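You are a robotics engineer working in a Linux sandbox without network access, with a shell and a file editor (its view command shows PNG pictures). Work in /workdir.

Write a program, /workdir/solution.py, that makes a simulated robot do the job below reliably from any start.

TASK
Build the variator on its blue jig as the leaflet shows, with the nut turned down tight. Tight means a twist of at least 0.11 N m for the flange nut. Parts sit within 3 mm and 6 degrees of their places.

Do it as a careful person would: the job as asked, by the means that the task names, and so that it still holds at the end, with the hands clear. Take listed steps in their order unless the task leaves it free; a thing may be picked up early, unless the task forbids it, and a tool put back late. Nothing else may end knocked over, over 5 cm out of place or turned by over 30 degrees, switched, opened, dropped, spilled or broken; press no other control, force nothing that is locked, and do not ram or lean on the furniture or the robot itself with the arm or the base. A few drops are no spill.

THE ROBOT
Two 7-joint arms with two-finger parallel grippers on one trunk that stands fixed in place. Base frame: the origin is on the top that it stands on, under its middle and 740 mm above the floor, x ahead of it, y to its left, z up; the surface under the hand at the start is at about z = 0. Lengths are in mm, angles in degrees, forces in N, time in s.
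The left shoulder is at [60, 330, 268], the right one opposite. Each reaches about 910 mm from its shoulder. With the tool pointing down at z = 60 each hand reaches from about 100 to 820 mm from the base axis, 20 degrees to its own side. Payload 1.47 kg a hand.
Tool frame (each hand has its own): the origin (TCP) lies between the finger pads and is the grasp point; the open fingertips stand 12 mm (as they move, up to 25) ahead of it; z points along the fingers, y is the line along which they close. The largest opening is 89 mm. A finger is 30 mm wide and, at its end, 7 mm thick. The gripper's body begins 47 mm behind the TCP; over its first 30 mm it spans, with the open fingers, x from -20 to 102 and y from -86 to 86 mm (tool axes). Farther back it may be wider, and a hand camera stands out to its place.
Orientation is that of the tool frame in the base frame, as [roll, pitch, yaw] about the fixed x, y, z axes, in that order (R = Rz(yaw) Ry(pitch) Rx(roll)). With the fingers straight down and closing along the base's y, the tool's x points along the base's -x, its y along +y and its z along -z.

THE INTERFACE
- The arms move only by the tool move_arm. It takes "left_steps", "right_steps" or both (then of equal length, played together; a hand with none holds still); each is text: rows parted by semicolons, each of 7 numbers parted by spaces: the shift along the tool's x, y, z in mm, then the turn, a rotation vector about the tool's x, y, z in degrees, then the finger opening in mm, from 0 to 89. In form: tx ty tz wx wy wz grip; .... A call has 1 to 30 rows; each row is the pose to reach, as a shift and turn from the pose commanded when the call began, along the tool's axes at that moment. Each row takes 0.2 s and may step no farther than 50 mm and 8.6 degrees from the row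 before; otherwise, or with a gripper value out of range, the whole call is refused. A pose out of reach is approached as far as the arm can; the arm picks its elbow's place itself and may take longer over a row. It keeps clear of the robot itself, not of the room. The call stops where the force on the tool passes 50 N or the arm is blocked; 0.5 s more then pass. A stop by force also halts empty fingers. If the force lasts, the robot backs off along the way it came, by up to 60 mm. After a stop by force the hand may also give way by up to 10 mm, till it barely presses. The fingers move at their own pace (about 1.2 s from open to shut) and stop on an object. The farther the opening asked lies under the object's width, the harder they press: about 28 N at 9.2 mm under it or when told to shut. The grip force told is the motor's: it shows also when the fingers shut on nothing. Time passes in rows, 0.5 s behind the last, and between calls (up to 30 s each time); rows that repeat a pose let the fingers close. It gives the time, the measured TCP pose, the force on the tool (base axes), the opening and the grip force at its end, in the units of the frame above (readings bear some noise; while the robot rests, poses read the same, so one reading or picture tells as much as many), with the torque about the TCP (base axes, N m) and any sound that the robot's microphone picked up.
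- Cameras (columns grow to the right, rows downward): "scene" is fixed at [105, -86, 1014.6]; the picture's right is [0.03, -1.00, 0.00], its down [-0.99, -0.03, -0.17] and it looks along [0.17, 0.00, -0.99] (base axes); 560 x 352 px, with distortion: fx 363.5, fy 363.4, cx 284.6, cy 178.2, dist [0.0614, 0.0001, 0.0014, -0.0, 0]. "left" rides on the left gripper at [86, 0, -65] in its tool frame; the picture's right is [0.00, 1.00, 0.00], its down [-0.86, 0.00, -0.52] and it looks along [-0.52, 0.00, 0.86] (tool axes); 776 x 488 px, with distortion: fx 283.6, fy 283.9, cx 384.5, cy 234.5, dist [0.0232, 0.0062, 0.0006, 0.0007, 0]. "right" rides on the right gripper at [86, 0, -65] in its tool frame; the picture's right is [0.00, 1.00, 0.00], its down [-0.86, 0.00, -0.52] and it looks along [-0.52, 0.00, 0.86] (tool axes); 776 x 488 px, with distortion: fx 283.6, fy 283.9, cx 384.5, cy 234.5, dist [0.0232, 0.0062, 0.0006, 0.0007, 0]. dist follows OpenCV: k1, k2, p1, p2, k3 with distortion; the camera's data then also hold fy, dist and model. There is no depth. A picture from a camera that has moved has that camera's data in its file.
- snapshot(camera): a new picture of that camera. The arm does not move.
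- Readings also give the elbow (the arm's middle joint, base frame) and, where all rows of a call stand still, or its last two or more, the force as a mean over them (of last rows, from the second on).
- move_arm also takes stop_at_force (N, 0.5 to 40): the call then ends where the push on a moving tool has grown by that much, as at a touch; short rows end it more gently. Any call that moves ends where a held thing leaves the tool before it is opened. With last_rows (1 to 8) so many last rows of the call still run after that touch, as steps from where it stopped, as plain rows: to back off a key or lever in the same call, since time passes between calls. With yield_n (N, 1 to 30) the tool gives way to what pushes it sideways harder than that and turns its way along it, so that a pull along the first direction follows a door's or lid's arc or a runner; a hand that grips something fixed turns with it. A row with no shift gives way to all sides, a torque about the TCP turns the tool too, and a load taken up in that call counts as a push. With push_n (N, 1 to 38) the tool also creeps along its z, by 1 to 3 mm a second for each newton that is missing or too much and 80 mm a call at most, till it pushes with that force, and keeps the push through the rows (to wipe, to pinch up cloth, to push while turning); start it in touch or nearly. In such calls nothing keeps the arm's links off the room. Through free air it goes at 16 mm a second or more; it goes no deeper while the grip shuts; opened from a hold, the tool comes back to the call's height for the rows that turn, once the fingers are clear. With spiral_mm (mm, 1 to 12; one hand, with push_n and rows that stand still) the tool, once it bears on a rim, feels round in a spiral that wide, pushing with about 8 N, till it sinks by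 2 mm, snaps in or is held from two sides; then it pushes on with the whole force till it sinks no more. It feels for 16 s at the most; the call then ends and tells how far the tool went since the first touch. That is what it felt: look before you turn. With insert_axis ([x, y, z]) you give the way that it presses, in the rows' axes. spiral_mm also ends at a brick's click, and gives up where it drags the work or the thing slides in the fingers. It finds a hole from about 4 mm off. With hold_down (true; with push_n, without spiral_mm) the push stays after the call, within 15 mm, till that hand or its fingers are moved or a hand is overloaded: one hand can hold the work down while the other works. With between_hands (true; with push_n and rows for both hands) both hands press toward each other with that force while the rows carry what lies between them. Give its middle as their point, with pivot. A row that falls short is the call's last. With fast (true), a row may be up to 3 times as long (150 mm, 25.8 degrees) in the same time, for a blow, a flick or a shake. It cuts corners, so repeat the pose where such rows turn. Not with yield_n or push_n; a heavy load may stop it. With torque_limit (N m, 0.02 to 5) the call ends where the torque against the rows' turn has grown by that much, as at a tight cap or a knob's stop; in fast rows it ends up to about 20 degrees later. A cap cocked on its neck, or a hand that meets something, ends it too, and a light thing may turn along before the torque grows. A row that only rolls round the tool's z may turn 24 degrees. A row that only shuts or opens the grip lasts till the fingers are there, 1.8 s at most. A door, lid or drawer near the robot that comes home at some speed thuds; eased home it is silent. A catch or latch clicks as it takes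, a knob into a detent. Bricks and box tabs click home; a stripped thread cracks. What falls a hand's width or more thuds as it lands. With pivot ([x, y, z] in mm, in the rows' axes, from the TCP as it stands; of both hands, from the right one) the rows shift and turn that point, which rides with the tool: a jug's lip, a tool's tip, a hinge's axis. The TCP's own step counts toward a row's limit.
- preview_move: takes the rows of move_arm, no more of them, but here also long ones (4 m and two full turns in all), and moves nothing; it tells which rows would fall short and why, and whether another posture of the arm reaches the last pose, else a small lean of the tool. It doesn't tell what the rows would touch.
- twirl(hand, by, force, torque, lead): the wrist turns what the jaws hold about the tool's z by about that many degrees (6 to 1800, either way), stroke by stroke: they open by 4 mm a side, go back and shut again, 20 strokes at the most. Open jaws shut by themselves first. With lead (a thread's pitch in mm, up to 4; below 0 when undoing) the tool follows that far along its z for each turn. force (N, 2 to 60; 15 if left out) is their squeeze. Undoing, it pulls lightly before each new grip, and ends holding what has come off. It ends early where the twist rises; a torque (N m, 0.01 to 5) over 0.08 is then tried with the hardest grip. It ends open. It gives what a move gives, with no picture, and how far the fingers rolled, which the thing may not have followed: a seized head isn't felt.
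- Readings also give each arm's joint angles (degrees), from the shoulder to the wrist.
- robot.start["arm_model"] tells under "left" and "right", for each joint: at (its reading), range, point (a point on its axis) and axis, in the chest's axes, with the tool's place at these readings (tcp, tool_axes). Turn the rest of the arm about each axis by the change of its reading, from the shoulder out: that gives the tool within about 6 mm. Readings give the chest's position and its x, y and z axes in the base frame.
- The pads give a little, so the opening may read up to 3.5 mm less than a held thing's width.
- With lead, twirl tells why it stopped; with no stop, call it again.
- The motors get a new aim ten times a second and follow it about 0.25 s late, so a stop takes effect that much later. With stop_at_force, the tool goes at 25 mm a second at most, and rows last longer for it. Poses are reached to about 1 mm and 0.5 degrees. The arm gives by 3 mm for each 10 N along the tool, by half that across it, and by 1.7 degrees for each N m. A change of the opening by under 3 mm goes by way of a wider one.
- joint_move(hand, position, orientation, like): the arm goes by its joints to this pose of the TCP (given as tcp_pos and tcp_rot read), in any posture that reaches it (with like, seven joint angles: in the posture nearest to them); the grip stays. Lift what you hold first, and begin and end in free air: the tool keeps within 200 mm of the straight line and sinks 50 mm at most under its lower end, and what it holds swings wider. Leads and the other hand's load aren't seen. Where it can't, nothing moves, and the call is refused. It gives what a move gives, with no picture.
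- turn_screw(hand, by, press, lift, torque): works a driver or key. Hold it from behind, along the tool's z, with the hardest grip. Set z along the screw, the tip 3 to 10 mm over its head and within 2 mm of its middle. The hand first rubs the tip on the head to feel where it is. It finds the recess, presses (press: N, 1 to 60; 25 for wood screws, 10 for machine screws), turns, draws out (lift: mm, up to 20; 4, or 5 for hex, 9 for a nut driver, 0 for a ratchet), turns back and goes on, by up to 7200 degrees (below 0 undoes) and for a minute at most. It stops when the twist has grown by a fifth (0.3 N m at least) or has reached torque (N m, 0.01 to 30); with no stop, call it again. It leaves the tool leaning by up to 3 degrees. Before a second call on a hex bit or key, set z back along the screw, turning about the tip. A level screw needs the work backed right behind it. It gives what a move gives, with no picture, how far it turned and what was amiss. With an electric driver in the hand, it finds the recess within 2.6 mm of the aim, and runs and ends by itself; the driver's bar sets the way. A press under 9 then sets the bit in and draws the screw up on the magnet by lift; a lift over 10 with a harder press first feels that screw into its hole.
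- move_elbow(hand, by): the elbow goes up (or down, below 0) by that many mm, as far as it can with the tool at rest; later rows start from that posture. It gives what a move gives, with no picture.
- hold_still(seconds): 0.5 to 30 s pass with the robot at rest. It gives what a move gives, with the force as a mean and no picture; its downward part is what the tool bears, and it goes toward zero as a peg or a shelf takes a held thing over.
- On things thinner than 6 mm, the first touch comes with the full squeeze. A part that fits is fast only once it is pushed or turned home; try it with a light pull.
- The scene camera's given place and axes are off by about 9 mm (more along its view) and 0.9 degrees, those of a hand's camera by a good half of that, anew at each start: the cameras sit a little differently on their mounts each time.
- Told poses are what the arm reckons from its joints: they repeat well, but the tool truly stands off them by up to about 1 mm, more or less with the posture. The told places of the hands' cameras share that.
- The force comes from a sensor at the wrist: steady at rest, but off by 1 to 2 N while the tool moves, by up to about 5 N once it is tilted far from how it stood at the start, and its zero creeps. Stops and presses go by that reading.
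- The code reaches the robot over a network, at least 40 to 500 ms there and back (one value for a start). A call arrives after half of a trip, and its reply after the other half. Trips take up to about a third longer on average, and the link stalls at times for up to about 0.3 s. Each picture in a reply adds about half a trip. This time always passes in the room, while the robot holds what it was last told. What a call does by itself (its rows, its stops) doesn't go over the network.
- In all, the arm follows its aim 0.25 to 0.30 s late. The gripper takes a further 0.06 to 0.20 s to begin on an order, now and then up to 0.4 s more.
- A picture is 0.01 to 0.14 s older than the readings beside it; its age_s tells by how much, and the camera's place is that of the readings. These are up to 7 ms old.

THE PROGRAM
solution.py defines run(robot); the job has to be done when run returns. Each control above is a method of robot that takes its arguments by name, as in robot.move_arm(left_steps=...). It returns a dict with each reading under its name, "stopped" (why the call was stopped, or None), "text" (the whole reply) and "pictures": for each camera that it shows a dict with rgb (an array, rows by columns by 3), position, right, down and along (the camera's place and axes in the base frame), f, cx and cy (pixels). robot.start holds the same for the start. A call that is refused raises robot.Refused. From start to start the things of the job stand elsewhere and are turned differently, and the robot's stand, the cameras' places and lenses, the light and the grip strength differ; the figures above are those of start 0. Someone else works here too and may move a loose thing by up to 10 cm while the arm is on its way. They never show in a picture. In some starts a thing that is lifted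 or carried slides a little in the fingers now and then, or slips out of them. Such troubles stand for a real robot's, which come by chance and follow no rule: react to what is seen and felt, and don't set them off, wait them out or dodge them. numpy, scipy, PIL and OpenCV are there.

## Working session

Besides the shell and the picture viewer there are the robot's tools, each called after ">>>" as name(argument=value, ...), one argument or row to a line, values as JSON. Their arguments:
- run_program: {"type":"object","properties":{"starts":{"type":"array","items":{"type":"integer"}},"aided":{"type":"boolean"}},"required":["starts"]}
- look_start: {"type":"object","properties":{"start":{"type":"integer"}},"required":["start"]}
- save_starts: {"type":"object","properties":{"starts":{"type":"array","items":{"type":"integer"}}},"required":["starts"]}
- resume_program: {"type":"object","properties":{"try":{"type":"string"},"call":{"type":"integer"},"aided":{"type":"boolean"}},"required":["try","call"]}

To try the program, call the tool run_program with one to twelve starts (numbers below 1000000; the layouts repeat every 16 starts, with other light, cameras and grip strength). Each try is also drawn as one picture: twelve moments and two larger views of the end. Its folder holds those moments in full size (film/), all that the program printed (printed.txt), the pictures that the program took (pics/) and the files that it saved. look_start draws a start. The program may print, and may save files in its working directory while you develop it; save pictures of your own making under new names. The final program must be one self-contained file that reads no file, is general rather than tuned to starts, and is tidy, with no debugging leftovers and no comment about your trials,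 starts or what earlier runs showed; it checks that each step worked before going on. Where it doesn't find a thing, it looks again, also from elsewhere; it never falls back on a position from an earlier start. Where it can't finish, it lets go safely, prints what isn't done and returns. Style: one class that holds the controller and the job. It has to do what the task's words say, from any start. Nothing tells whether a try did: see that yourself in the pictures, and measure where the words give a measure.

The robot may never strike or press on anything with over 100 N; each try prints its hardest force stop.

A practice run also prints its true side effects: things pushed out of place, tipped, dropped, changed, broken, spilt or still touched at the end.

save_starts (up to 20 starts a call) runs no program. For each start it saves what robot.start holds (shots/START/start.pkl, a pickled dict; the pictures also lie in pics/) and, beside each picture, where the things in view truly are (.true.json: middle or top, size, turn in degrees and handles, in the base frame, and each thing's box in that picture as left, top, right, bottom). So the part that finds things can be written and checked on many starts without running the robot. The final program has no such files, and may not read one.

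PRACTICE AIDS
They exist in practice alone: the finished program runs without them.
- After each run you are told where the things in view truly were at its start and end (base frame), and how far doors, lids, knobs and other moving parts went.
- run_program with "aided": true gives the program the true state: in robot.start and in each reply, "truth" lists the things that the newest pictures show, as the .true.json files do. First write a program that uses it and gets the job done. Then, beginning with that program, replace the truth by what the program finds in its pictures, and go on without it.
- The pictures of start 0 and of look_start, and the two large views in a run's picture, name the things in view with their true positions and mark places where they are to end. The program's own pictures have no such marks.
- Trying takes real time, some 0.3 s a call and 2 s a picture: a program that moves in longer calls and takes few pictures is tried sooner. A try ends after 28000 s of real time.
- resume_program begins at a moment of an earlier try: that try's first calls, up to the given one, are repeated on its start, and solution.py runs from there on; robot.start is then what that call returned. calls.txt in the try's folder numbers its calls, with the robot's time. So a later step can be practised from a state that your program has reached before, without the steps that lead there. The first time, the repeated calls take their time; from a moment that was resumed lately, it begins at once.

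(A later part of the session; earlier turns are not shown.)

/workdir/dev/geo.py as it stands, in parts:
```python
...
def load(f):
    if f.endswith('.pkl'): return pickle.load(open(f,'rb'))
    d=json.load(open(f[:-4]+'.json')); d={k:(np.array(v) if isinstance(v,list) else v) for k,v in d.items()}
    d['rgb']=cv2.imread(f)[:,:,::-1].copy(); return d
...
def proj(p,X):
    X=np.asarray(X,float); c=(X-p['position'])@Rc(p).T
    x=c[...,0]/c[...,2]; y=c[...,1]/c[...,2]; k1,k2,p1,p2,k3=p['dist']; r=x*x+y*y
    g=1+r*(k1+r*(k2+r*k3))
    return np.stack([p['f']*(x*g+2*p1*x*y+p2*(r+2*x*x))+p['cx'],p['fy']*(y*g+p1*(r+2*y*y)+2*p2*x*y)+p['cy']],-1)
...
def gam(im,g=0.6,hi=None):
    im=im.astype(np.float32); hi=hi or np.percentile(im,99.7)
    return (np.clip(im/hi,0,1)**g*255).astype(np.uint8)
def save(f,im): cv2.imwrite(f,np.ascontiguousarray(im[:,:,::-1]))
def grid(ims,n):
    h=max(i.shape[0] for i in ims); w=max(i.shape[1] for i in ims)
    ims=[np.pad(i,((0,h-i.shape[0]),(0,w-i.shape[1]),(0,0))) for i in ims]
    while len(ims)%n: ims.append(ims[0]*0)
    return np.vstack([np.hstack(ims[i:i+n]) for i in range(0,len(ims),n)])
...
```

View /workdir/dev/a.png

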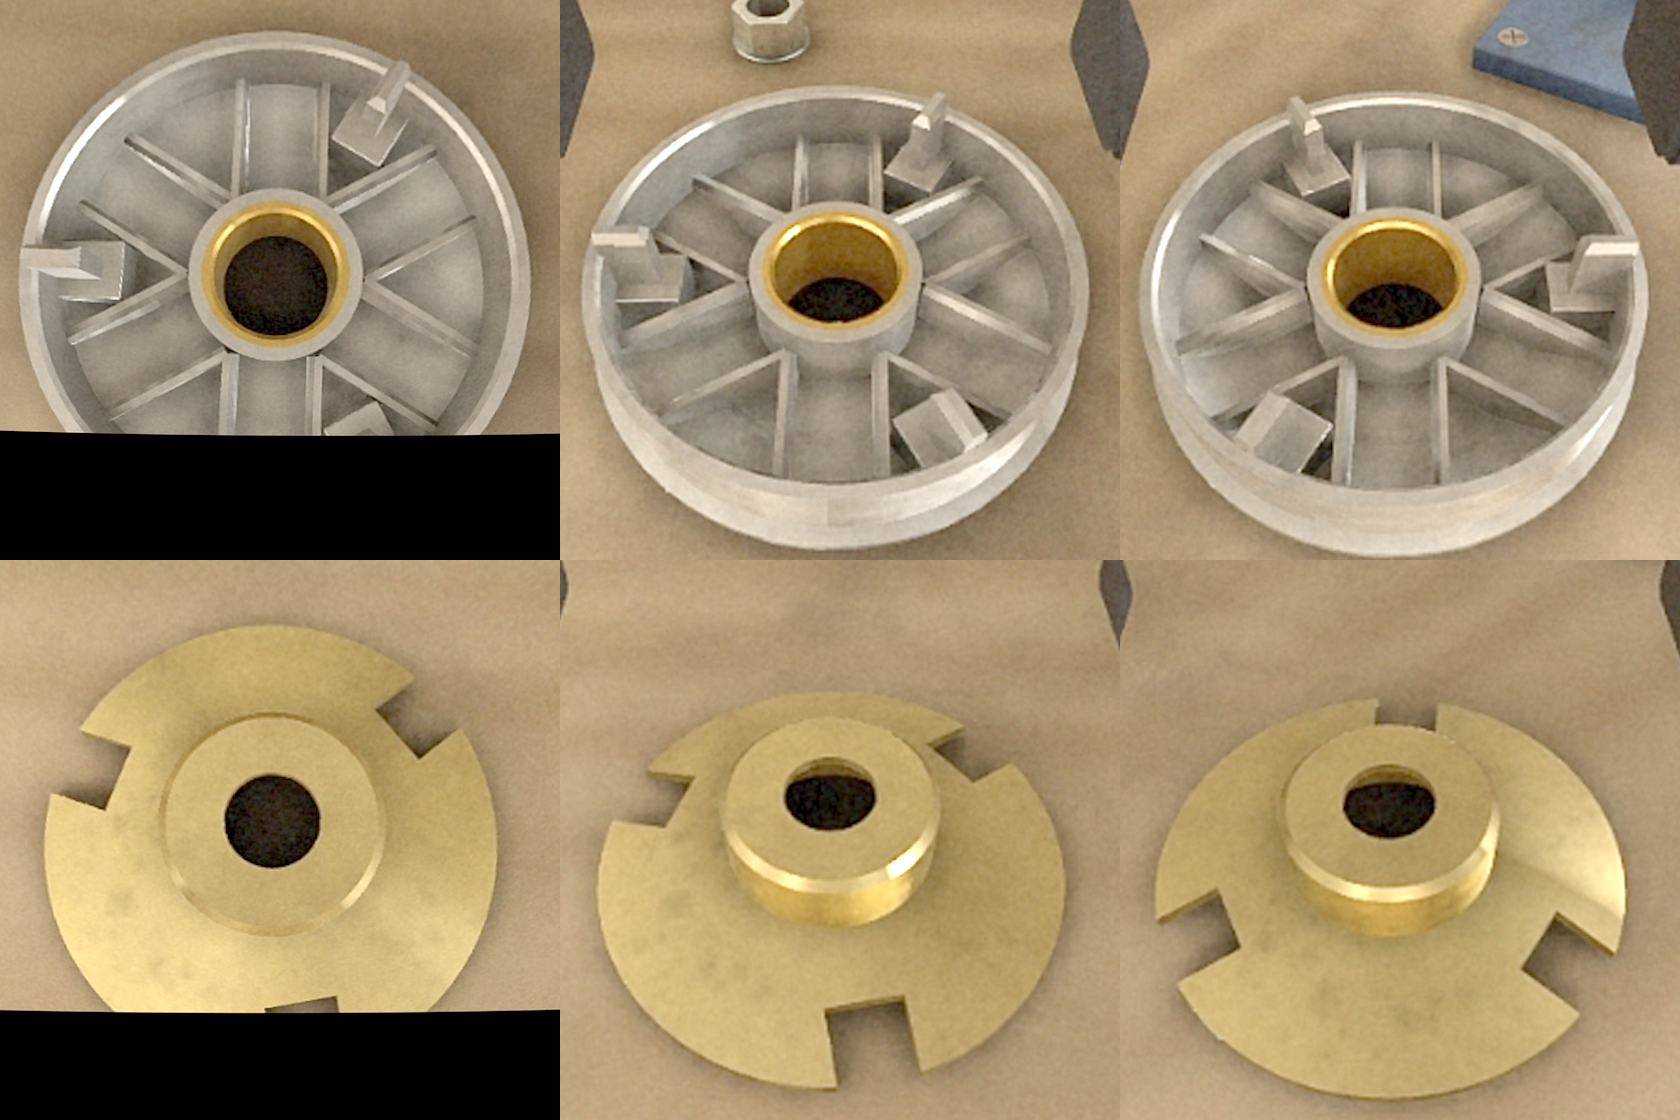

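View /workdir/dev/b.png

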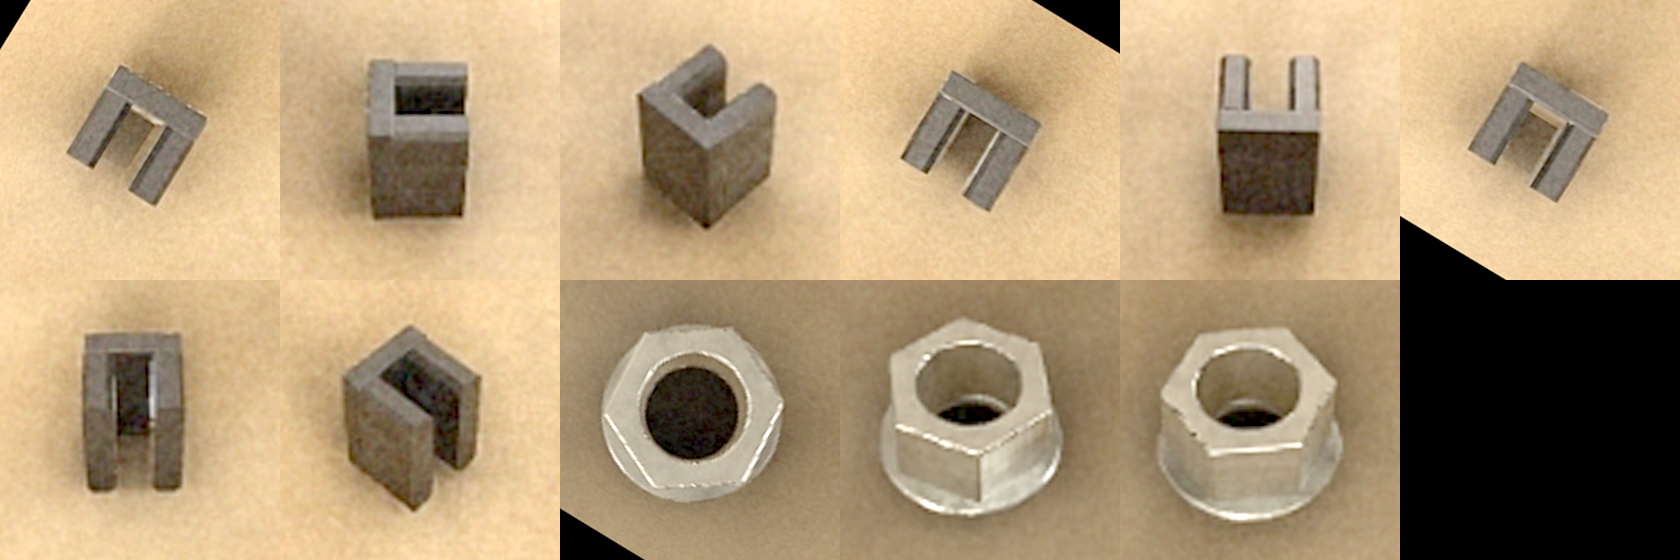

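```bash
cd /workdir/dev; cat > p1_geometry.py <<'E'
"""Builds the variator on its jig with a two-armed robot.

Lengths are in mm, angles in degrees. A pose is a pair (position, rotation matrix).
"""
import itertools
from types import SimpleNamespace as Record

import cv2
import numpy as np
from scipy import ndimage
from scipy.optimize import least_squares
from scipy.spatial.transform import Rotation

HANDS = ("right", "left")
AHEAD, LEFT, UP = np.eye(3)


# ---------------------------------------------------------------- geometry

def turn(vector):
    """The rotation matrix of a rotation vector."""
    return Rotation.from_rotvec(np.array(vector, float), degrees=True).as_matrix()


def turn_vector(matrix):
    return Rotation.from_matrix(matrix).as_rotvec(degrees=True)


def spin(angle):
    return turn(UP * angle)


def bearing(vector):
    return np.degrees(np.arctan2(vector[1], vector[0]))


def wrap(angle, period=360.0):
    return (angle + period / 2) % period - period / 2


def length(vectors):
    return np.linalg.norm(vectors, axis=-1)


def unit(vectors):
    return vectors / (length(vectors)[..., None] + 1e-12)


def apart(a, b):
    """The distance of points as seen from above."""
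    return length(np.asarray(a)[..., :2] - np.asarray(b)[..., :2])


def at_height(point, z):
    return np.array([point[0], point[1], z], float)


def downward(heading, lean=0.0):
    """Tool axes with the fingers down and the camera looking toward the heading.

    A lean over 0 swings the fingertips toward the heading and lowers the camera.
    """
    return spin(heading) @ turn(-LEFT * lean) @ np.diag([-1.0, 1.0, -1.0])


def compose(a, b):
    return a[0] + a[1] @ b[0], a[1] @ b[1]


def invert(pose):
    return -pose[1].T @ pose[0], pose[1].T


def raised(pose, by):
    return pose[0] + UP * by, pose[1]


def place_points(pose, points):
    return points @ pose[1].T + pose[0]


E
cat > p2_shapes.py <<'E'
# ---------------------------------------------------------------- the parts
# Each shape stands on z = 0 of its own frame. Edges are rows of a point and a tangent;
# "sides" are cylinders (radius, foot, top), whose outline depends on the view.

def ring(radius, z, centre=(0, 0)):
    a = np.linspace(0, 2 * np.pi, int(np.clip(radius * 5, 16, 84)), endpoint=False)
    return np.c_[centre[0] + radius * np.cos(a), centre[1] + radius * np.sin(a), z + 0 * a,
                 -np.sin(a), np.cos(a), 0 * a]


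def path(*corners, pitch=1.5):
    rows = []
    for a, b in itertools.pairwise(np.array(corners, float)):
        count = max(1, int(length(b - a) / pitch))
        share = (np.arange(count)[:, None] + 0.5) / count
        rows.append(np.c_[a + share * (b - a), np.tile(unit(b - a), (count, 1))])
    return np.vstack(rows)


def prism(corners, foot, top, pitch=1.5):
    loops = [path(*[(x, y, z) for x, y in corners + corners[:1]], pitch=pitch) for z in (foot, top)]
    return np.vstack(loops + [path((x, y, foot), (x, y, top), pitch=pitch) for x, y in corners])


def repeated(edges, times):
    return np.vstack([(edges.reshape(-1, 3) @ spin(360 * k / times).T).reshape(-1, 6) for k in range(times)])


def folded(x, y, times):
    """Coordinates along and across the nearest of so many equally spaced spokes."""
    angle = wrap(np.arctan2(y, x), 2 * np.pi / times)
    return np.hypot(x, y) * np.cos(angle), np.hypot(x, y) * np.abs(np.sin(angle))


def tube(radius, bore, height, tone):
    return Record(radius=radius, height=height, period=0, tone=tone, sides=[(radius, 0, height)],
                  edges=np.vstack([ring(r, z) for r in (radius, bore) for z in (0, height)]),
                  solid=lambda x, y, z, r: (r < radius) & (r > bore))


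def jig_shape():
    corners = [(45, 60), (-45, 60), (-45, -60), (45, -60)]
    screws = [ring(4.45, 8.5, (x, y)) for x in (-36, 36) for y in (-51, 51)]
    return Record(radius=50, height=79, period=180, tone="blue",
                  sides=[(15, 8, 16), (7.5, 16, 62), (6, 64, 77)],
                  edges=np.vstack([prism(corners, 0, 7.6, 5), ring(15, 16), ring(7.5, 62), ring(4.6, 79)] + screws),
                  solid=lambda x, y, z, r: ((abs(x) < 45) & (abs(y) < 60) & (z < 7.6)) | ((r < 15) & (z < 16))
                  | ((r < 7.5) & (z < 62)) | (r < np.minimum(6, 83.6 - z)))


def pulley_shape():
    """A rib lies along x; the roller channels lie 30 degrees to either side of it."""
    def solid(x, y, z, r):
        along, across = folded(x, y, 3)
        return (((r > 12.3) & (r < 17) & (z < 22)) | ((r > 44.2) & (r < 47) & (z > 10) & (z < 28))
                | ((r > 17) & (r < 50) & (z < 10)) | ((r < 45) & (along > 31) & (across < 6) & (z < 18))
                | ((r < 45) & (along > 35) & (across < 2)))

    rib = [path((43, 2, 32), (35, 2, 32), (35, -2, 32), (43, -2, 32)),
           path((41, 6, 18), (31, 6, 18), (31, -6, 18), (41, -6, 18))]
    walls = [(path((20, y, 14.3), (40, y, 14.3), pitch=4).reshape(-1, 3) @ spin(30).T).reshape(-1, 6) for y in (-9, 9)]
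    return Record(radius=50, height=33, period=120, tone="plain", sides=[(47, 12, 28)], solid=solid,
                  edges=np.vstack([ring(50, 10), ring(47, 28), ring(44.2, 27.3), ring(17, 22), ring(14, 22),
                                   repeated(np.vstack(rib), 3), repeated(np.vstack(walls), 6)]))


def ramp_shape():
    """A notch lies along x."""
    def solid(x, y, z, r):
        along, across = folded(x, y, 3)
        plate = (r < 43) & (z < 13 - r / 4) & (z > 10.7 - r / 4) & ~((along > 30.6) & (across < 6.6))
        return np.where(r < 18.4, (r > 7.6) & (z > 6), plate)

    rim = ring(43, 2.3)
    notch = path((42.4, 6.6, 2.3), (30.6, 6.6, 5.2), (30.6, -6.6, 5.2), (42.4, -6.6, 2.3))
    return Record(radius=43, height=21, period=120, tone="yellow", sides=[(18.4, 9, 19.5)], solid=solid,
                  edges=np.vstack([rim[folded(*rim[:, :2].T, 3)[1] > 7], repeated(notch, 3), ring(7.6, 21),
                                   ring(18.4, 19.6)]))


def guide_shape():
    """The slot opens toward x."""
    corners = [(-6, -6), (6, -6), (6, -2.5), (-2.45, -2.5), (-2.45, 2.5), (6, 2.5), (6, 6), (-6, 6)]
    return Record(radius=8.5, height=18, period=360, tone="dark", sides=[], edges=prism(corners, 0.3, 17.7),
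                  solid=lambda x, y, z, r: (abs(x) < 6) & (abs(y) < 6) & ((abs(y) > 2.5) | (x < -2.45)))


def nut_shape():
    """A corner lies along x."""
    corners = [tuple(spin(a)[:2, 0] * 10.8) for a in range(0, 360, 60)]
    return Record(radius=11.8, height=13, period=60, tone="plain", sides=[],
                  edges=np.vstack([prism(corners, 2.5, 12.8), ring(6.3, 13), ring(6.3, 0), ring(11.8, 1)]),
                  solid=lambda x, y, z, r: (r > 6.3) & np.where(z < 2, r < 11.8, folded(y, x, 6)[0] < 9.35))


SHAPES = {
    "jig": jig_shape(),
    "spacer": tube(17, 7.7, 6, "plain"),
    "bush": tube(12, 7.7, 40, "plain"),
    "pulley": pulley_shape(),
    "roller": tube(9, 5, 14, "blue"),
    "ramp": ramp_shape(),
    "guide": guide_shape(),
    "washer": tube(14, 6.5, 4.5, "plain"),
    "nut": nut_shape(),
}


def is_inside(kind, points):
    x, y, z = np.moveaxis(points, -1, 0)
    return (z > 0) & (z < SHAPES[kind].height) & SHAPES[kind].solid(x, y, z, np.hypot(x, y))


def middle(kind, pose):
    return pose[0] + pose[1][:, 2] * SHAPES[kind].height / 2


def centred(kind, centre, axes):
    """The pose of a part with its middle at this place."""
    return centre - axes[:, 2] * SHAPES[kind].height / 2, axes


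E
cat > p3_vision.py <<'E'
# ---------------------------------------------------------------- pictures

def tip_depth(opening):
    """How far the fingertips stand ahead of the TCP."""
    return np.sqrt(55.0 ** 2 - ((opening - 17) / 2) ** 2) - 29.5


def make_view(picture, hand=None, tool=None, opening=89.0):
    """A picture with its camera and its fields of edge directions."""
    rgb = np.ascontiguousarray(picture["rgb"][..., :3])
    tones = cv2.GaussianBlur(np.sqrt(rgb.astype(np.float32) + 4), (0, 0), 0.6)
    gx, gy = (cv2.Sobel(tones, cv2.CV_32F, k, 1 - k, scale=1 / 8) for k in (1, 0))
    xx, xy, yy = (gx * gx).sum(2), (gx * gy).sum(2), (gy * gy).sum(2)
    field = np.dstack([xx - yy, 2 * xy]) / (xx + yy + 0.3 ** 2)[..., None]
    axes = Rotation.from_matrix(np.array([picture[k] for k in ("right", "down", "along")], float).T).as_matrix()
    told = np.array(picture["position"], float), axes
    return Record(rgb=rgb, tones=tones, field=field, hand=hand, tool=tool, opening=opening, told=told, camera=told,
                  focal=np.array([picture["f"], picture.get("fy", picture["f"])]),
                  centre=np.array([picture["cx"], picture["cy"]]), dist=picture.get("dist", np.zeros(5)))


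def remounted(view, mount):
    """The camera's pose with a shift and a turn on its mount."""
    return compose(view.told, (mount[:3], turn(mount[3:])))


def project(view, points, camera=None):
    position, axes = camera or view.camera
    local = (points - position) @ axes
    depth = np.maximum(local[..., 2], 1e-3)
    x, y = np.clip(local[..., 0] / depth, -3, 3), np.clip(local[..., 1] / depth, -3, 3)
    k1, k2, p1, p2, k3 = view.dist
    r2 = x * x + y * y
    gain = 1 + r2 * (k1 + r2 * (k2 + r2 * k3))
    return np.stack([x * gain + 2 * p1 * x * y + p2 * (r2 + 2 * x * x),
                     y * gain + 2 * p2 * x * y + p1 * (r2 + 2 * y * y)], -1) * view.focal + view.centre


def sample(image, pixels):
    """The image at a two-dimensional array of pixel positions."""
    return cv2.remap(image, pixels.astype(np.float32), None, cv2.INTER_LINEAR)


def in_sight(view, points):
    """Which points lie in the picture and not behind the hand's own fingers."""
    pixels = project(view, points)
    seen = ((pixels > 3) & (pixels < np.array(view.rgb.shape[1::-1]) - 4)).all(-1)
    if view.tool is not None:
        eye = place_points(invert(view.tool), view.camera[0])
        ray = place_points(invert(view.tool), points) - eye
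        tip = tip_depth(view.opening)
        for out, behind in ((0, -1), (3, -1), (7.5, -1), (13, 7), (20, 24), (30, 30), (42, 36)):
            share = (view.opening / 2 + out - eye[1] * np.sign(ray[..., 1])) / (abs(ray[..., 1]) + 1e-6)
            x, z = eye[0] + share * ray[..., 0], eye[2] + share * ray[..., 2]
            seen &= ~((share < 1) & (abs(x) < 18) & (z < tip - behind))
    return seen


def visible_edges(view, kind, pose, others=()):
    """The edge points of a part that the camera sees, in the part's frame, and their normals in the picture."""
    shape = SHAPES[kind]
    eye = place_points(invert(pose), view.camera[0])
    edges = [shape.edges]
    for radius, foot, top in shape.sides:
        if apart(eye, UP) > radius * 1.5:
            for side in (-1, 1):
                x, y = spin(bearing(eye) + side * np.degrees(np.arccos(radius / apart(eye, UP))))[:2, 0] * radius
                edges.append(path((x, y, foot), (x, y, top)))
    points, tangents = np.hsplit(np.vstack(edges), 2)
    rays = points[:, None] + unit(eye - points)[:, None] * np.geomspace(0.8, 90, 36)[:, None]
    seen = ~is_inside(kind, rays).any(1)
    for other, place in others:
        seen &= ~is_inside(other, place_points(compose(invert(place), pose), rays)).any(1)
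    world = place_points(pose, points)
    along = project(view, world + tangents @ pose[1].T) - project(view, world)
    seen &= in_sight(view, world) & (length(along) > 0.3 * view.focal[0] / length(eye))
    return points[seen], unit(along[seen])[:, ::-1] * [-1, 1]


def support(view, kind, pose, shifts=np.zeros((1, 3)), others=(), blur=0.0):
    """How well the picture's edges follow the part's (up to 1) for each shift, and on how many points."""
    points, normals = visible_edges(view, kind, pose, others)
    if len(points) < 8:
        return np.zeros(len(shifts)), 0
    field = cv2.GaussianBlur(view.field, (0, 0), blur) if blur else view.field
    found = sample(field, project(view, place_points(pose, points) + shifts[:, None]))
    doubled = np.c_[normals[:, 0] ** 2 - normals[:, 1] ** 2, 2 * normals.prod(1)]
    return (found * doubled).sum(2).mean(1), len(points)


def score(views, kind, pose, shifts=np.zeros((1, 3)), others=(), blur=0.0):
    results = [support(view, kind, pose, shifts, others, blur) for view in views]
    return sum(value * count for value, count in results) / max(20, sum(count for _, count in results))


def match_edges(view, kind, pose, reach, others=()):
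    """For each visible edge point the nearest strong edge across it: points, pixels, normals, weights."""
    points, normals = visible_edges(view, kind, pose, others)
    if not len(points):
        return points, normals, normals, np.zeros(0)
    pixels = project(view, place_points(pose, points))
    steps = np.arange(-reach - 0.5, reach + 0.6, 0.25)
    across = pixels[:, None] + steps[:, None] * normals[:, None]
    profile = sum(sample(view.tones, across + k * normals[:, None, ::-1] * [-1, 1]) for k in (-1, 0, 1)) / 3
    slope, steps = length(profile[:, 4:] - profile[:, :-4]), steps[2:-2]
    slope = ndimage.gaussian_filter1d(slope, 1.5, axis=1, mode="nearest")
    peaks = (slope[:, 1:-1] >= slope[:, :-2]) & (slope[:, 1:-1] > slope[:, 2:])
    merit = peaks * np.sqrt(slope[:, 1:-1]) * np.exp(-(steps[1:-1] / reach) ** 2)
    best, rows = merit.argmax(1) + 1, np.arange(len(points))
    before, peak, after = (slope[rows, best + k] for k in (-1, 0, 1))
    offset = steps[best] + 0.125 * (before - after) / np.minimum(before - 2 * peak + after, -1e-6)
    weights = peaks.any(1) * peak ** 2 / (peak ** 2 + 0.5 ** 2)
    return points, pixels + np.clip(offset, -reach, reach)[:, None] * normals, normals, weights


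def misfit(view, match, pose, camera=None):
    """The robustly weighted distances of a part's edge points from their matches."""
    points, pixels, normals, weights = match
    error = ((project(view, place_points(pose, points), camera) - pixels) * normals).sum(1) / 0.4
    return np.sign(error) * np.sqrt(weights * np.log1p(error ** 2))


def refine(views, kind, pose, freedom, others=(), reaches=(3, 2, 1.5), frame=np.eye(3)):
    """Fits a part's pose to the edges; freedom is the likely shift and turn along each axis of the frame."""
    free = np.flatnonzero(freedom)
    centre, axes = middle(kind, pose), pose[1]

    def moved(values):
        change = np.zeros(6)
        change[free] = values * np.array(freedom)[free]
        return centred(kind, centre + frame @ change[:3], turn(frame @ change[3:]) @ axes)

    def residuals(values):
        return np.concatenate([misfit(v, m, moved(values)) for v, m in zip(views, matches)] + [values])

    values = np.zeros(len(free))
    for reach in reaches:
        matches = [match_edges(view, kind, moved(values), reach, others) for view in views]
        values = least_squares(residuals, values, method="lm", xtol=1e-3, ftol=1e-4).x
    return moved(values)


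E
cat > lib.py <<'E'
import glob,pickle,json,os
_d=os.path.dirname(os.path.abspath(__file__))
for _f in sorted(glob.glob(_d+'/p[0-9]_*.py')): exec(compile(open(_f).read(),_f,'exec'))
from geo import gam,save,grid,load
def dview(d,hand=None,opening=89):
    tool=None
    if hand and 'tcp' in d: tool=(np.array(d['tcp'][hand][0],float),Rotation.from_euler('xyz',d['tcp'][hand][1],degrees=True).as_matrix())
    return make_view(d,hand,tool,opening)
def overlay(view,items,c,half,n=400,g=0.7,others=()):
    u0,v0=project(view,np.array(c,float)); s=n/2/(half*view.focal[0]/((np.array(c)-view.camera[0])@view.camera[1][:,2]))
    M=np.array([[s,0,n/2-s*u0],[0,s,n/2-s*v0]])
    im=gam(cv2.warpAffine(view.rgb,M,(n,n),flags=cv2.INTER_CUBIC),g).copy()
    for kind,pose in items:
        pts,_=visible_edges(view,kind,pose,others)
        for u,v in project(view,place_points(pose,pts)):
            cv2.circle(im,(int((s*(u-u0)+n/2)*16),int((s*(v-v0)+n/2)*16)),16,(255,0,0),-1,cv2.LINE_AA,4)
    return im
E
cat > t1.py <<'E'
from lib import *
import time
C=pickle.load(open('cal003.pk','rb'))
ims=[]
for kind,pre,p,yaw,half in (('jig','jig',[301,-144.2,0],0,80),('pulley','pul',[321,7,0],208,60),('ramp','ramp',[396,153,0],190,55),('guide','guide',[423,-216,0],149,20),('nut','nut',[424,25,0],-86,20)):
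    V=[dview(C[k]) for k in C if k.startswith(pre)]
    pose=(np.array(p,float),spin(yaw))
    if kind=='nut': print([round(float(score(V,kind,(pose[0],spin(yaw+a)))[0]),2) for a in range(0,60,10)]); 
    t=time.time()
    q=refine(V,kind,pose,[3,3,2,0,0,5]); print(kind,q[0].round(2),round(bearing(q[1][:,0]),2),score(V,kind,q),time.time()-t)
    for v in V:
        r=refine([v],kind,(at_height(q[0],0),q[1]),[3,3,0,0,0,5]); print('   ',(r[0]-q[0]).round(2),round(bearing(r[1][:,0])-bearing(q[1][:,0]),2),score([v],kind,r).round(2))
    ims+=[overlay(v,[(kind,q)],middle(kind,q),half,540) for v in V[:2]]
save('a.png',grid(ims[:6],3)); save('b.png',grid(ims[6:],4))
E
python t1.py
```

```text
jig [ 300.91 -144.18    0.42] 0.0 [0.7873488] 0.05495858192443848
    [-0.03 -0.15 -0.42] -0.1 [0.81]
    [-0.04 -0.34 -0.42] -0.05 [0.8]
    [ 0.22  0.18 -0.42] 0.02 [0.82]
    [ 0.19 -0.05 -0.42] -0.01 [0.76]
pulley [321.71   7.73   0.86] -152.12 [0.74962445] 0.23059582710266113
    [-0.1  -0.13 -0.86] -0.07 [0.75]
    [-0.55 -0.34 -0.86] 0.05 [0.77]
    [-0.15  0.1  -0.86] -0.01 [0.74]
    [-0.28 -0.04 -0.86] 0.11 [0.78]
    [ 0.27 -0.03 -0.86] 0.04 [0.72]
    [ 0.28 -0.26 -0.86] 0.07 [0.73]
    [ 0.33  0.06 -0.86] -0.0 [0.75]
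    [ 0.57  0.13 -0.86] -0.06 [0.72]
ramp [397.34 154.43   0.91] -170.34 [0.85441478] 0.09828543663024902
    [-0.04 -0.36 -0.91] -0.06 [0.82]
    [-0.05 -0.14 -0.91] 0.14 [0.83]
    [-0.04 -0.54 -0.91] -0.03 [0.84]
    [ 0.14 -0.04 -0.91] -0.12 [0.86]
    [ 0.39  0.19 -0.91] -0.0 [0.79]
guide [ 423.79 -215.25    1.01] 149.3 [0.63480345] 0.1053471565246582
    [ 0.04  0.17 -1.01] -0.76 [0.68]
    [-0.28 -0.5  -1.01] 0.16 [0.75]
    [-1.14  0.16 -1.01] 0.28 [0.74]
    [-0.59 -0.   -1.01] -0.05 [0.69]
    [-0.75  0.52 -1.01] -0.01 [0.77]
    [-0.04 -0.16 -1.01] -0.52 [0.67]
    [ 0.75 -0.54 -1.01] 2.46 [0.68]
    [ 0.27 -0.41 -1.01] -0.7 [0.63]
[0.31, 0.31, 0.29, 0.27, 0.28, 0.32]
nut [4.2512e+02 2.5920e+01 1.2000e-01] -85.56 [0.74305277] 0.04597043991088867
    [ 0.05 -0.01 -0.12] -0.13 [0.84]
    [-0.02 -0.01 -0.12] 0.72 [0.73]
    [ 0.02 -0.05 -0.12] -0.6 [0.69]
```

View /workdir/dev/a.png

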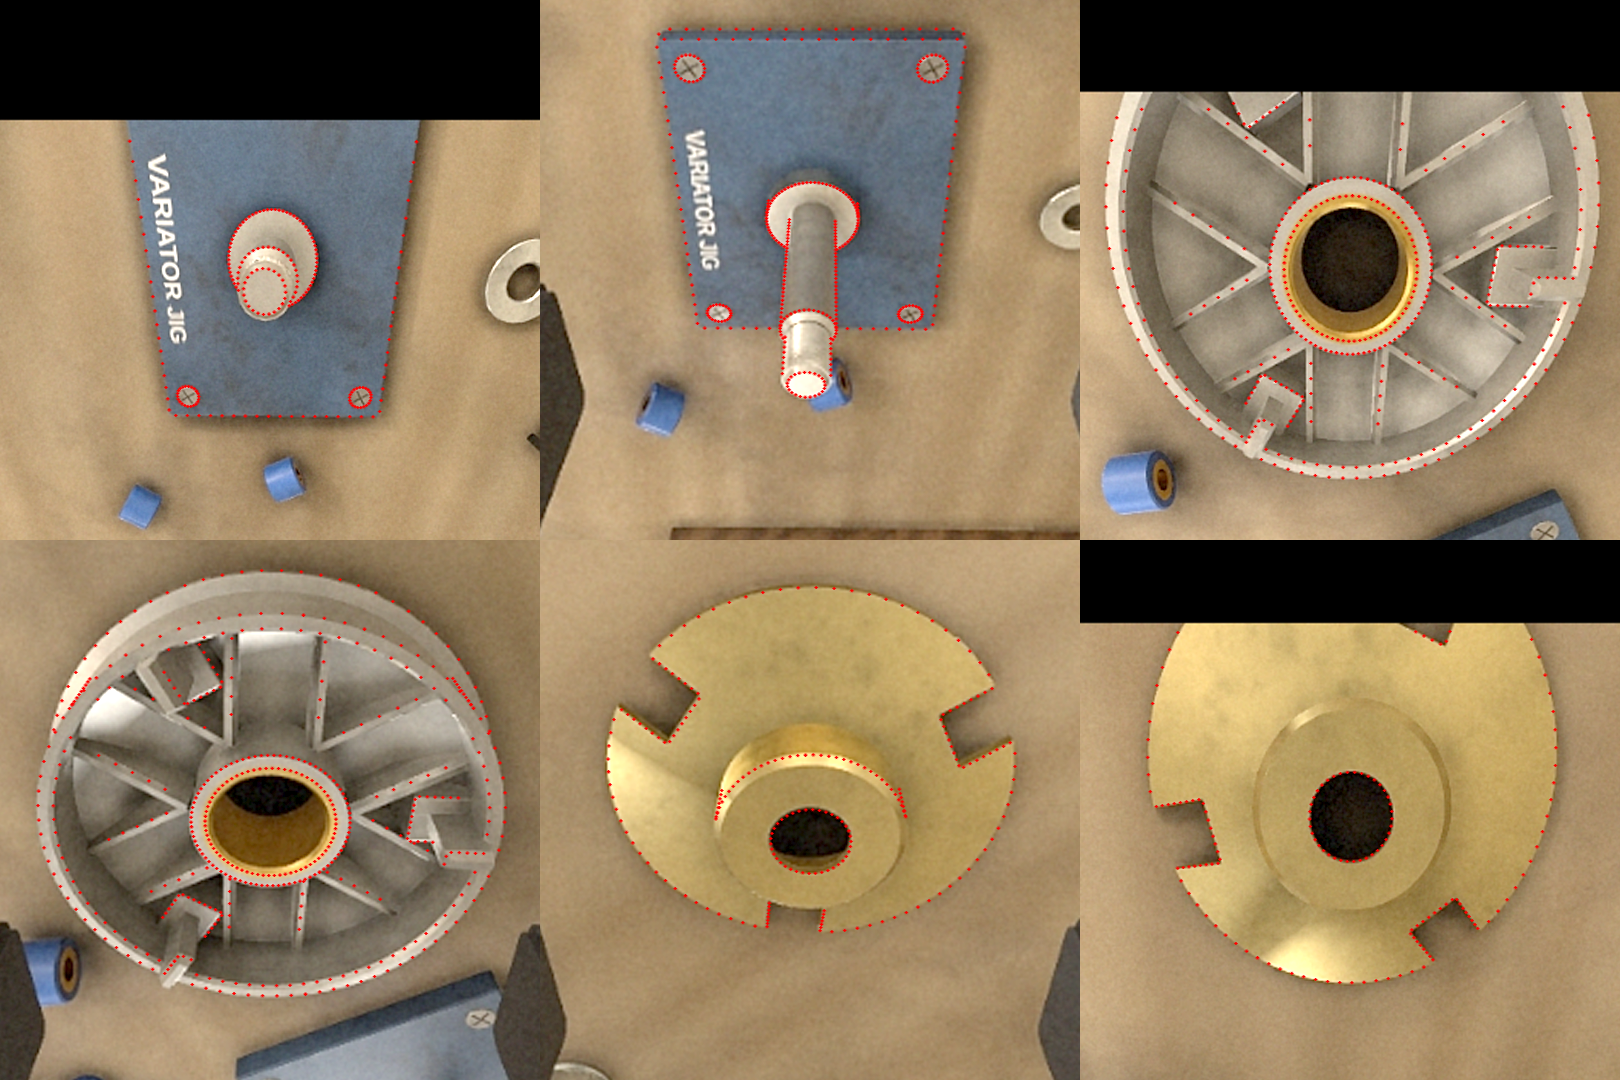

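View /workdir/dev/b.png

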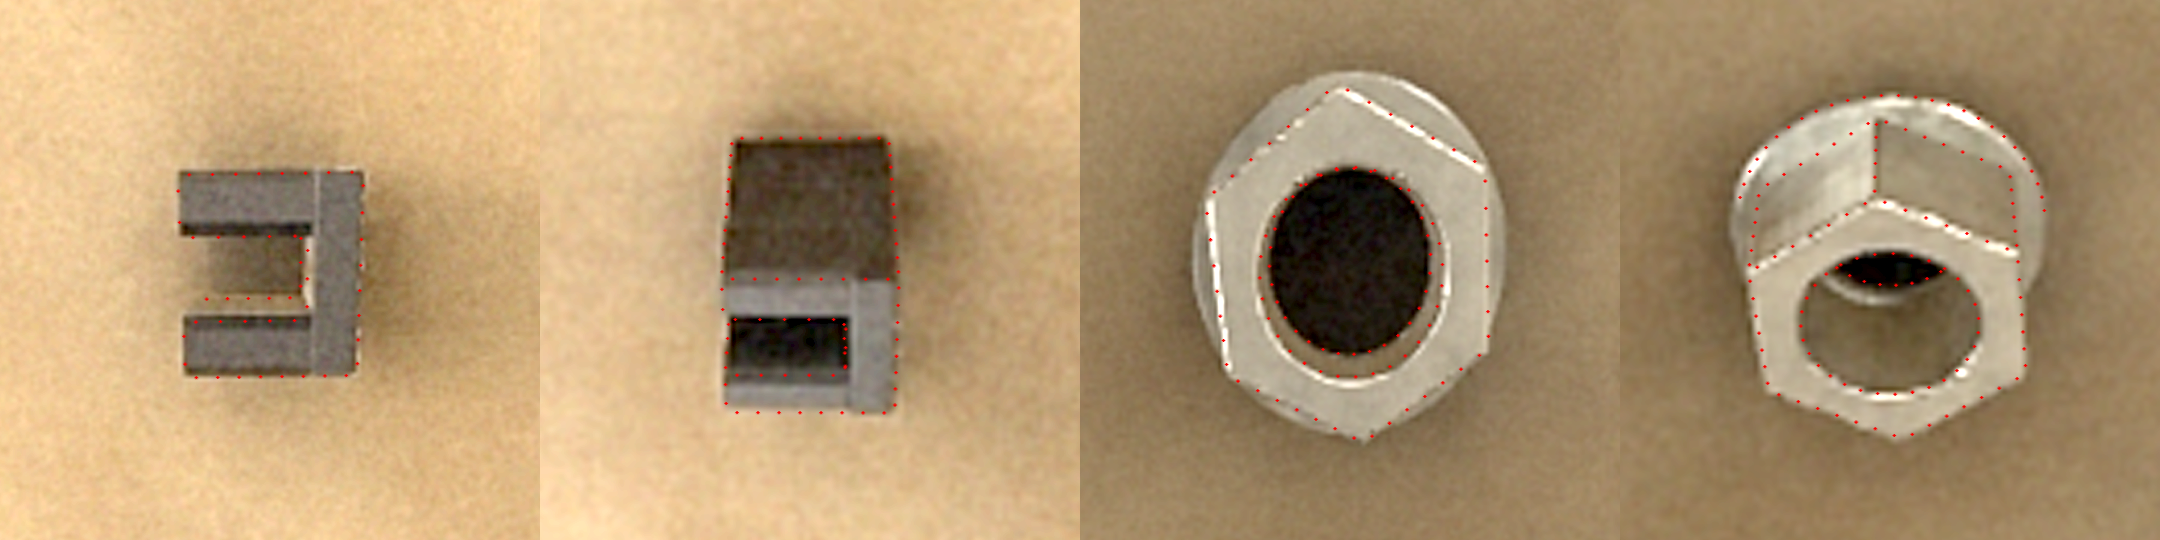

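```bash
cd /workdir/dev; python - <<'E'
s=open('p2_shapes.py').read()
s=s.replace("np.where(z < 2, r < 11.8,","np.where(z < 1, r < 11.8,").replace("(r > 7.6) & (z > 6), plate)","(r > 7.6) & (z > 6) & (r + z < 38), plate)")
open('p2_shapes.py','w').write(s)
E
cat > p4_arm.py <<'E'
# ---------------------------------------------------------------- the arms

def make_arm(start, hand):
    model = start["arm_model"][hand]
    chest = np.array(start["chest position"], float), np.array(start["chest axes"], float).T
    return Record(at=np.array(model["at"]), limits=np.array(model["range"]).T,
                  points=place_points(chest, np.array(model["point"])), axes=unit(np.array(model["axis"]) @ chest[1].T),
                  tool=compose(chest, (np.array(model["tcp"]), np.array(model["tool_axes"]).T)))


def forward(arm, postures):
    """For each posture: the tool's place and axes, and the joints' points and axes."""
    steps = turn((arm.axes * (postures - arm.at)[..., None]).reshape(-1, 3)).reshape(-1, 7, 3, 3)
    shift, rotation = np.zeros((len(steps), 3)), np.tile(np.eye(3), (len(steps), 1, 1))
    points, axes = [], []
    for k in range(7):
        points.append(rotation @ arm.points[k] + shift)
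        axes.append(rotation @ arm.axes[k])
        rotation = rotation @ steps[:, k]
        shift = points[-1] - rotation @ arm.points[k]
    return rotation @ arm.tool[0] + shift, rotation @ arm.tool[1], np.stack(points, 1), np.stack(axes, 1)


def solve(arm, pose, seeds):
    """Postures near the seeds that reach the pose with the third joint kept, and which of them are valid."""
    postures, moving = np.array(seeds, float), [0, 1, 3, 4, 5, 6]
    for _ in range(30):
        tcp, rotation, points, axes = forward(arm, postures)
        error = np.c_[pose[0] - tcp, 5 * turn_vector(pose[1] @ rotation.transpose(0, 2, 1))]
        if length(error).max() < 0.1:
            break
        columns = np.dstack([np.radians(np.cross(axes, tcp[:, None] - points)), 5 * axes])[:, moving]
        normal = columns @ columns.transpose(0, 2, 1) + 0.01 * np.eye(6)
        step = np.linalg.solve(normal, columns @ error[..., None])[..., 0]
        postures[:, moving] += step * np.minimum(1, 25 / (abs(step).max(1, keepdims=True) + 1e-9))
    postures = wrap(postures - arm.limits.mean(0)) + arm.limits.mean(0)
    inside = ((postures > arm.limits[0] + 3) & (postures < arm.limits[1] - 3)).all(1)
    return postures, inside & (length(error) < 0.5)


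def seed_postures(arm, pose):
    reach = bearing(pose[0] - 230 * pose[1][:, 2] - arm.points[0]) * np.sign(arm.axes[0, 2])
    twist = wrap(bearing(pose[1][:, 1]) - 90 - 180) * np.sign(arm.axes[0, 2])
    return np.array([[reach - 0.8 * swing, 10, swing, 130, roll, 50, wrap(reach - twist)]
                     for swing in (0, 20, -20, 40, -40, 65, -65, 90) for roll in (0, 80, -80)])


def hand_spheres(opening):
    """Spheres (x, y, z, radius) in the tool's frame that fill the gripper and its camera."""
    tip, half = tip_depth(opening), opening / 2
    finger = [(x, half + 3.5, tip - back, 3.5) for x in (-12, -4, 4, 12) for back in (3.5, 11, 19, 27, 35)]
    finger += [(x, half + 8.5, tip - back, 4.5) for x in (-4, 4) for back in (13.5, 22)]
    finger += [(0, half + 10, tip - 36, 11), (0, half + 14, tip - 54, 19), (0, half / 2 + 42, -68, 22)]
    body = [(0, 0, -72, 25), (0, 28, -72, 25), (44, 0, -72, 24), (84, 7, -69, 23), (55, 0, -100, 32),
            (0, 14, -112, 42), (0, 0, -150, 47)]
    return np.array([(x, side * y, z, r) for x, y, z, r in finger + body for side in (1, -1) if y or side > 0])


def link_spheres(arm, postures):
    """Spheres round the links for each posture: seven for the upper arm, then those from the elbow on."""
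    _, _, points, axes = forward(arm, postures)
    shoulder, upper, elbow, wrist, flange = (points[:, k] for k in (1, 2, 3, 4, 6))
    spans = [(shoulder, axes[:, 1] * 75, 55), (shoulder + 0.35 * (upper - shoulder), axes[:, 1] * 55, 58),
             (shoulder + 0.7 * (upper - shoulder), axes[:, 1] * 15, 58), (upper, None, 58),
             (elbow, None, 60), (elbow, axes[:, 3] * 80, 60), (elbow + 0.25 * (wrist - elbow), axes[:, 3] * 70, 55),
             (elbow + 0.5 * (wrist - elbow), axes[:, 3] * 35, 55), (elbow + 0.75 * (wrist - elbow), None, 55),
             (wrist, axes[:, 5] * 55, 50), (wrist, None, 50), (flange - axes[:, 6] * 90, None, 50),
             (flange - axes[:, 6] * 40, None, 50)]
    return np.stack([np.c_[centre + side, np.full(len(centre), radius)] for centre, aside, radius in spans
                     for side in ([0] if aside is None else [aside, -aside])], 1)


def cylinder_gap(points, centre, radius, top):
    """The distance of points from an upright cylinder; below 0 inside it."""
    out, over = apart(points, centre) - radius, points[..., 2] - top
    return np.hypot(np.maximum(out, 0), np.maximum(over, 0)) + np.minimum(np.maximum(out, over), 0)


E
cat > t2.py <<'E'
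from lib import *
import time
from geo import proj
ims=[]
for s in (0,1,2,5,7,11):
    st=pickle.load(open(f'../shots/{s}/start.pkl','rb')); p=st['pictures']['scene']
    im=cv2.resize(gam(p['rgb'],1.3,255),None,fx=1.4,fy=1.4)
    for h in HANDS:
        arm=make_arm(st,h); q=np.array([st[h+'_joint angles']])
        t,R,_,_=forward(arm,q); H=hand_spheres(89); H[:,:3]=place_points((t[0],R[0]),H[:,:3])
        for *c,r in list(link_spheres(arm,q)[0])+list(H[H[:,3]>10]):
            c=np.array(c); d=unit(c-p['position']); u=unit(np.cross(d,[1,0,0])); v=np.cross(d,u); a=np.linspace(0,6.283,30)[:,None]
            cv2.polylines(im,[(proj(p,c+r*(np.cos(a)*u+np.sin(a)*v))*1.4).astype(np.int32)],True,(255,0,0),1)
    ims.append(im)
save('a.png',grid(ims,2))
np.set_printoptions(suppress=True,precision=0,linewidth=150)
for h in HANDS:
  arm=make_arm(st,h)
  for pose in ((np.array([300,-50,100.]),downward(100)),(np.array([200,-300,30.]),downward(180,-30))):
    t=time.time(); q,ok=solve(arm,pose,seed_postures(arm,pose)); print(h,time.time()-t); print(np.unique(q[ok].round(),axis=0))
E
python t2.py
```

```text
right 0.011349916458129883
[[-15. -15.  65. 147.  21.  41. 114.]
 [ 10.  -9.  40. 148.   9.  39. 123.]
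 [ 30.  -7.  20. 148.   4.  39. 127.]
 [ 49.  -7.   0. 148.   0.  39. 129.]
 [ 69.  -7. -20. 148.  -4.  39. 132.]
 [ 89.  -9. -40. 148.  -9.  39. 136.]
 [113. -15. -65. 147. -21.  41. 145.]]
right 0.016155242919921875
[]
left 0.0035049915313720703
[[-20.  60.  90. 126. -65.  73.  22.]
 [ -6.  17.  65. 131. -22.  44.  -6.]
 [ 18.   9.  40. 131.  -9.  42. -16.]
 [ 38.   8.  20. 131.  -4.  42. -19.]
 [ 58.   7.   0. 131.  -0.  41. -22.]
 [ 78.   8. -20. 131.   4.  42. -25.]
 [ 97.   9. -40. 131.   9.  42. -29.]
 [122.  17. -65. 131.  22.  44. -39.]]
left 0.0052661895751953125
[[  43.   91.   90.   81. -116.  106.  121.]
 [  48.   70.   65.   80.  -91.   87.  124.]
 [  59.   56.   40.   81.  -70.   70.  122.]
 [  72.   50.   20.   82.  -54.   61.  118.]
 [  86.   48.    0.   84.  -39.   53.  111.]
 [ 101.   50.  -20.   85.  -20.   48.  101.]
 [ 115.   56.  -40.   86.    3.   46.   88.]
 [ 129.   73.  -65.   84.   39.   53.   69.]]
```

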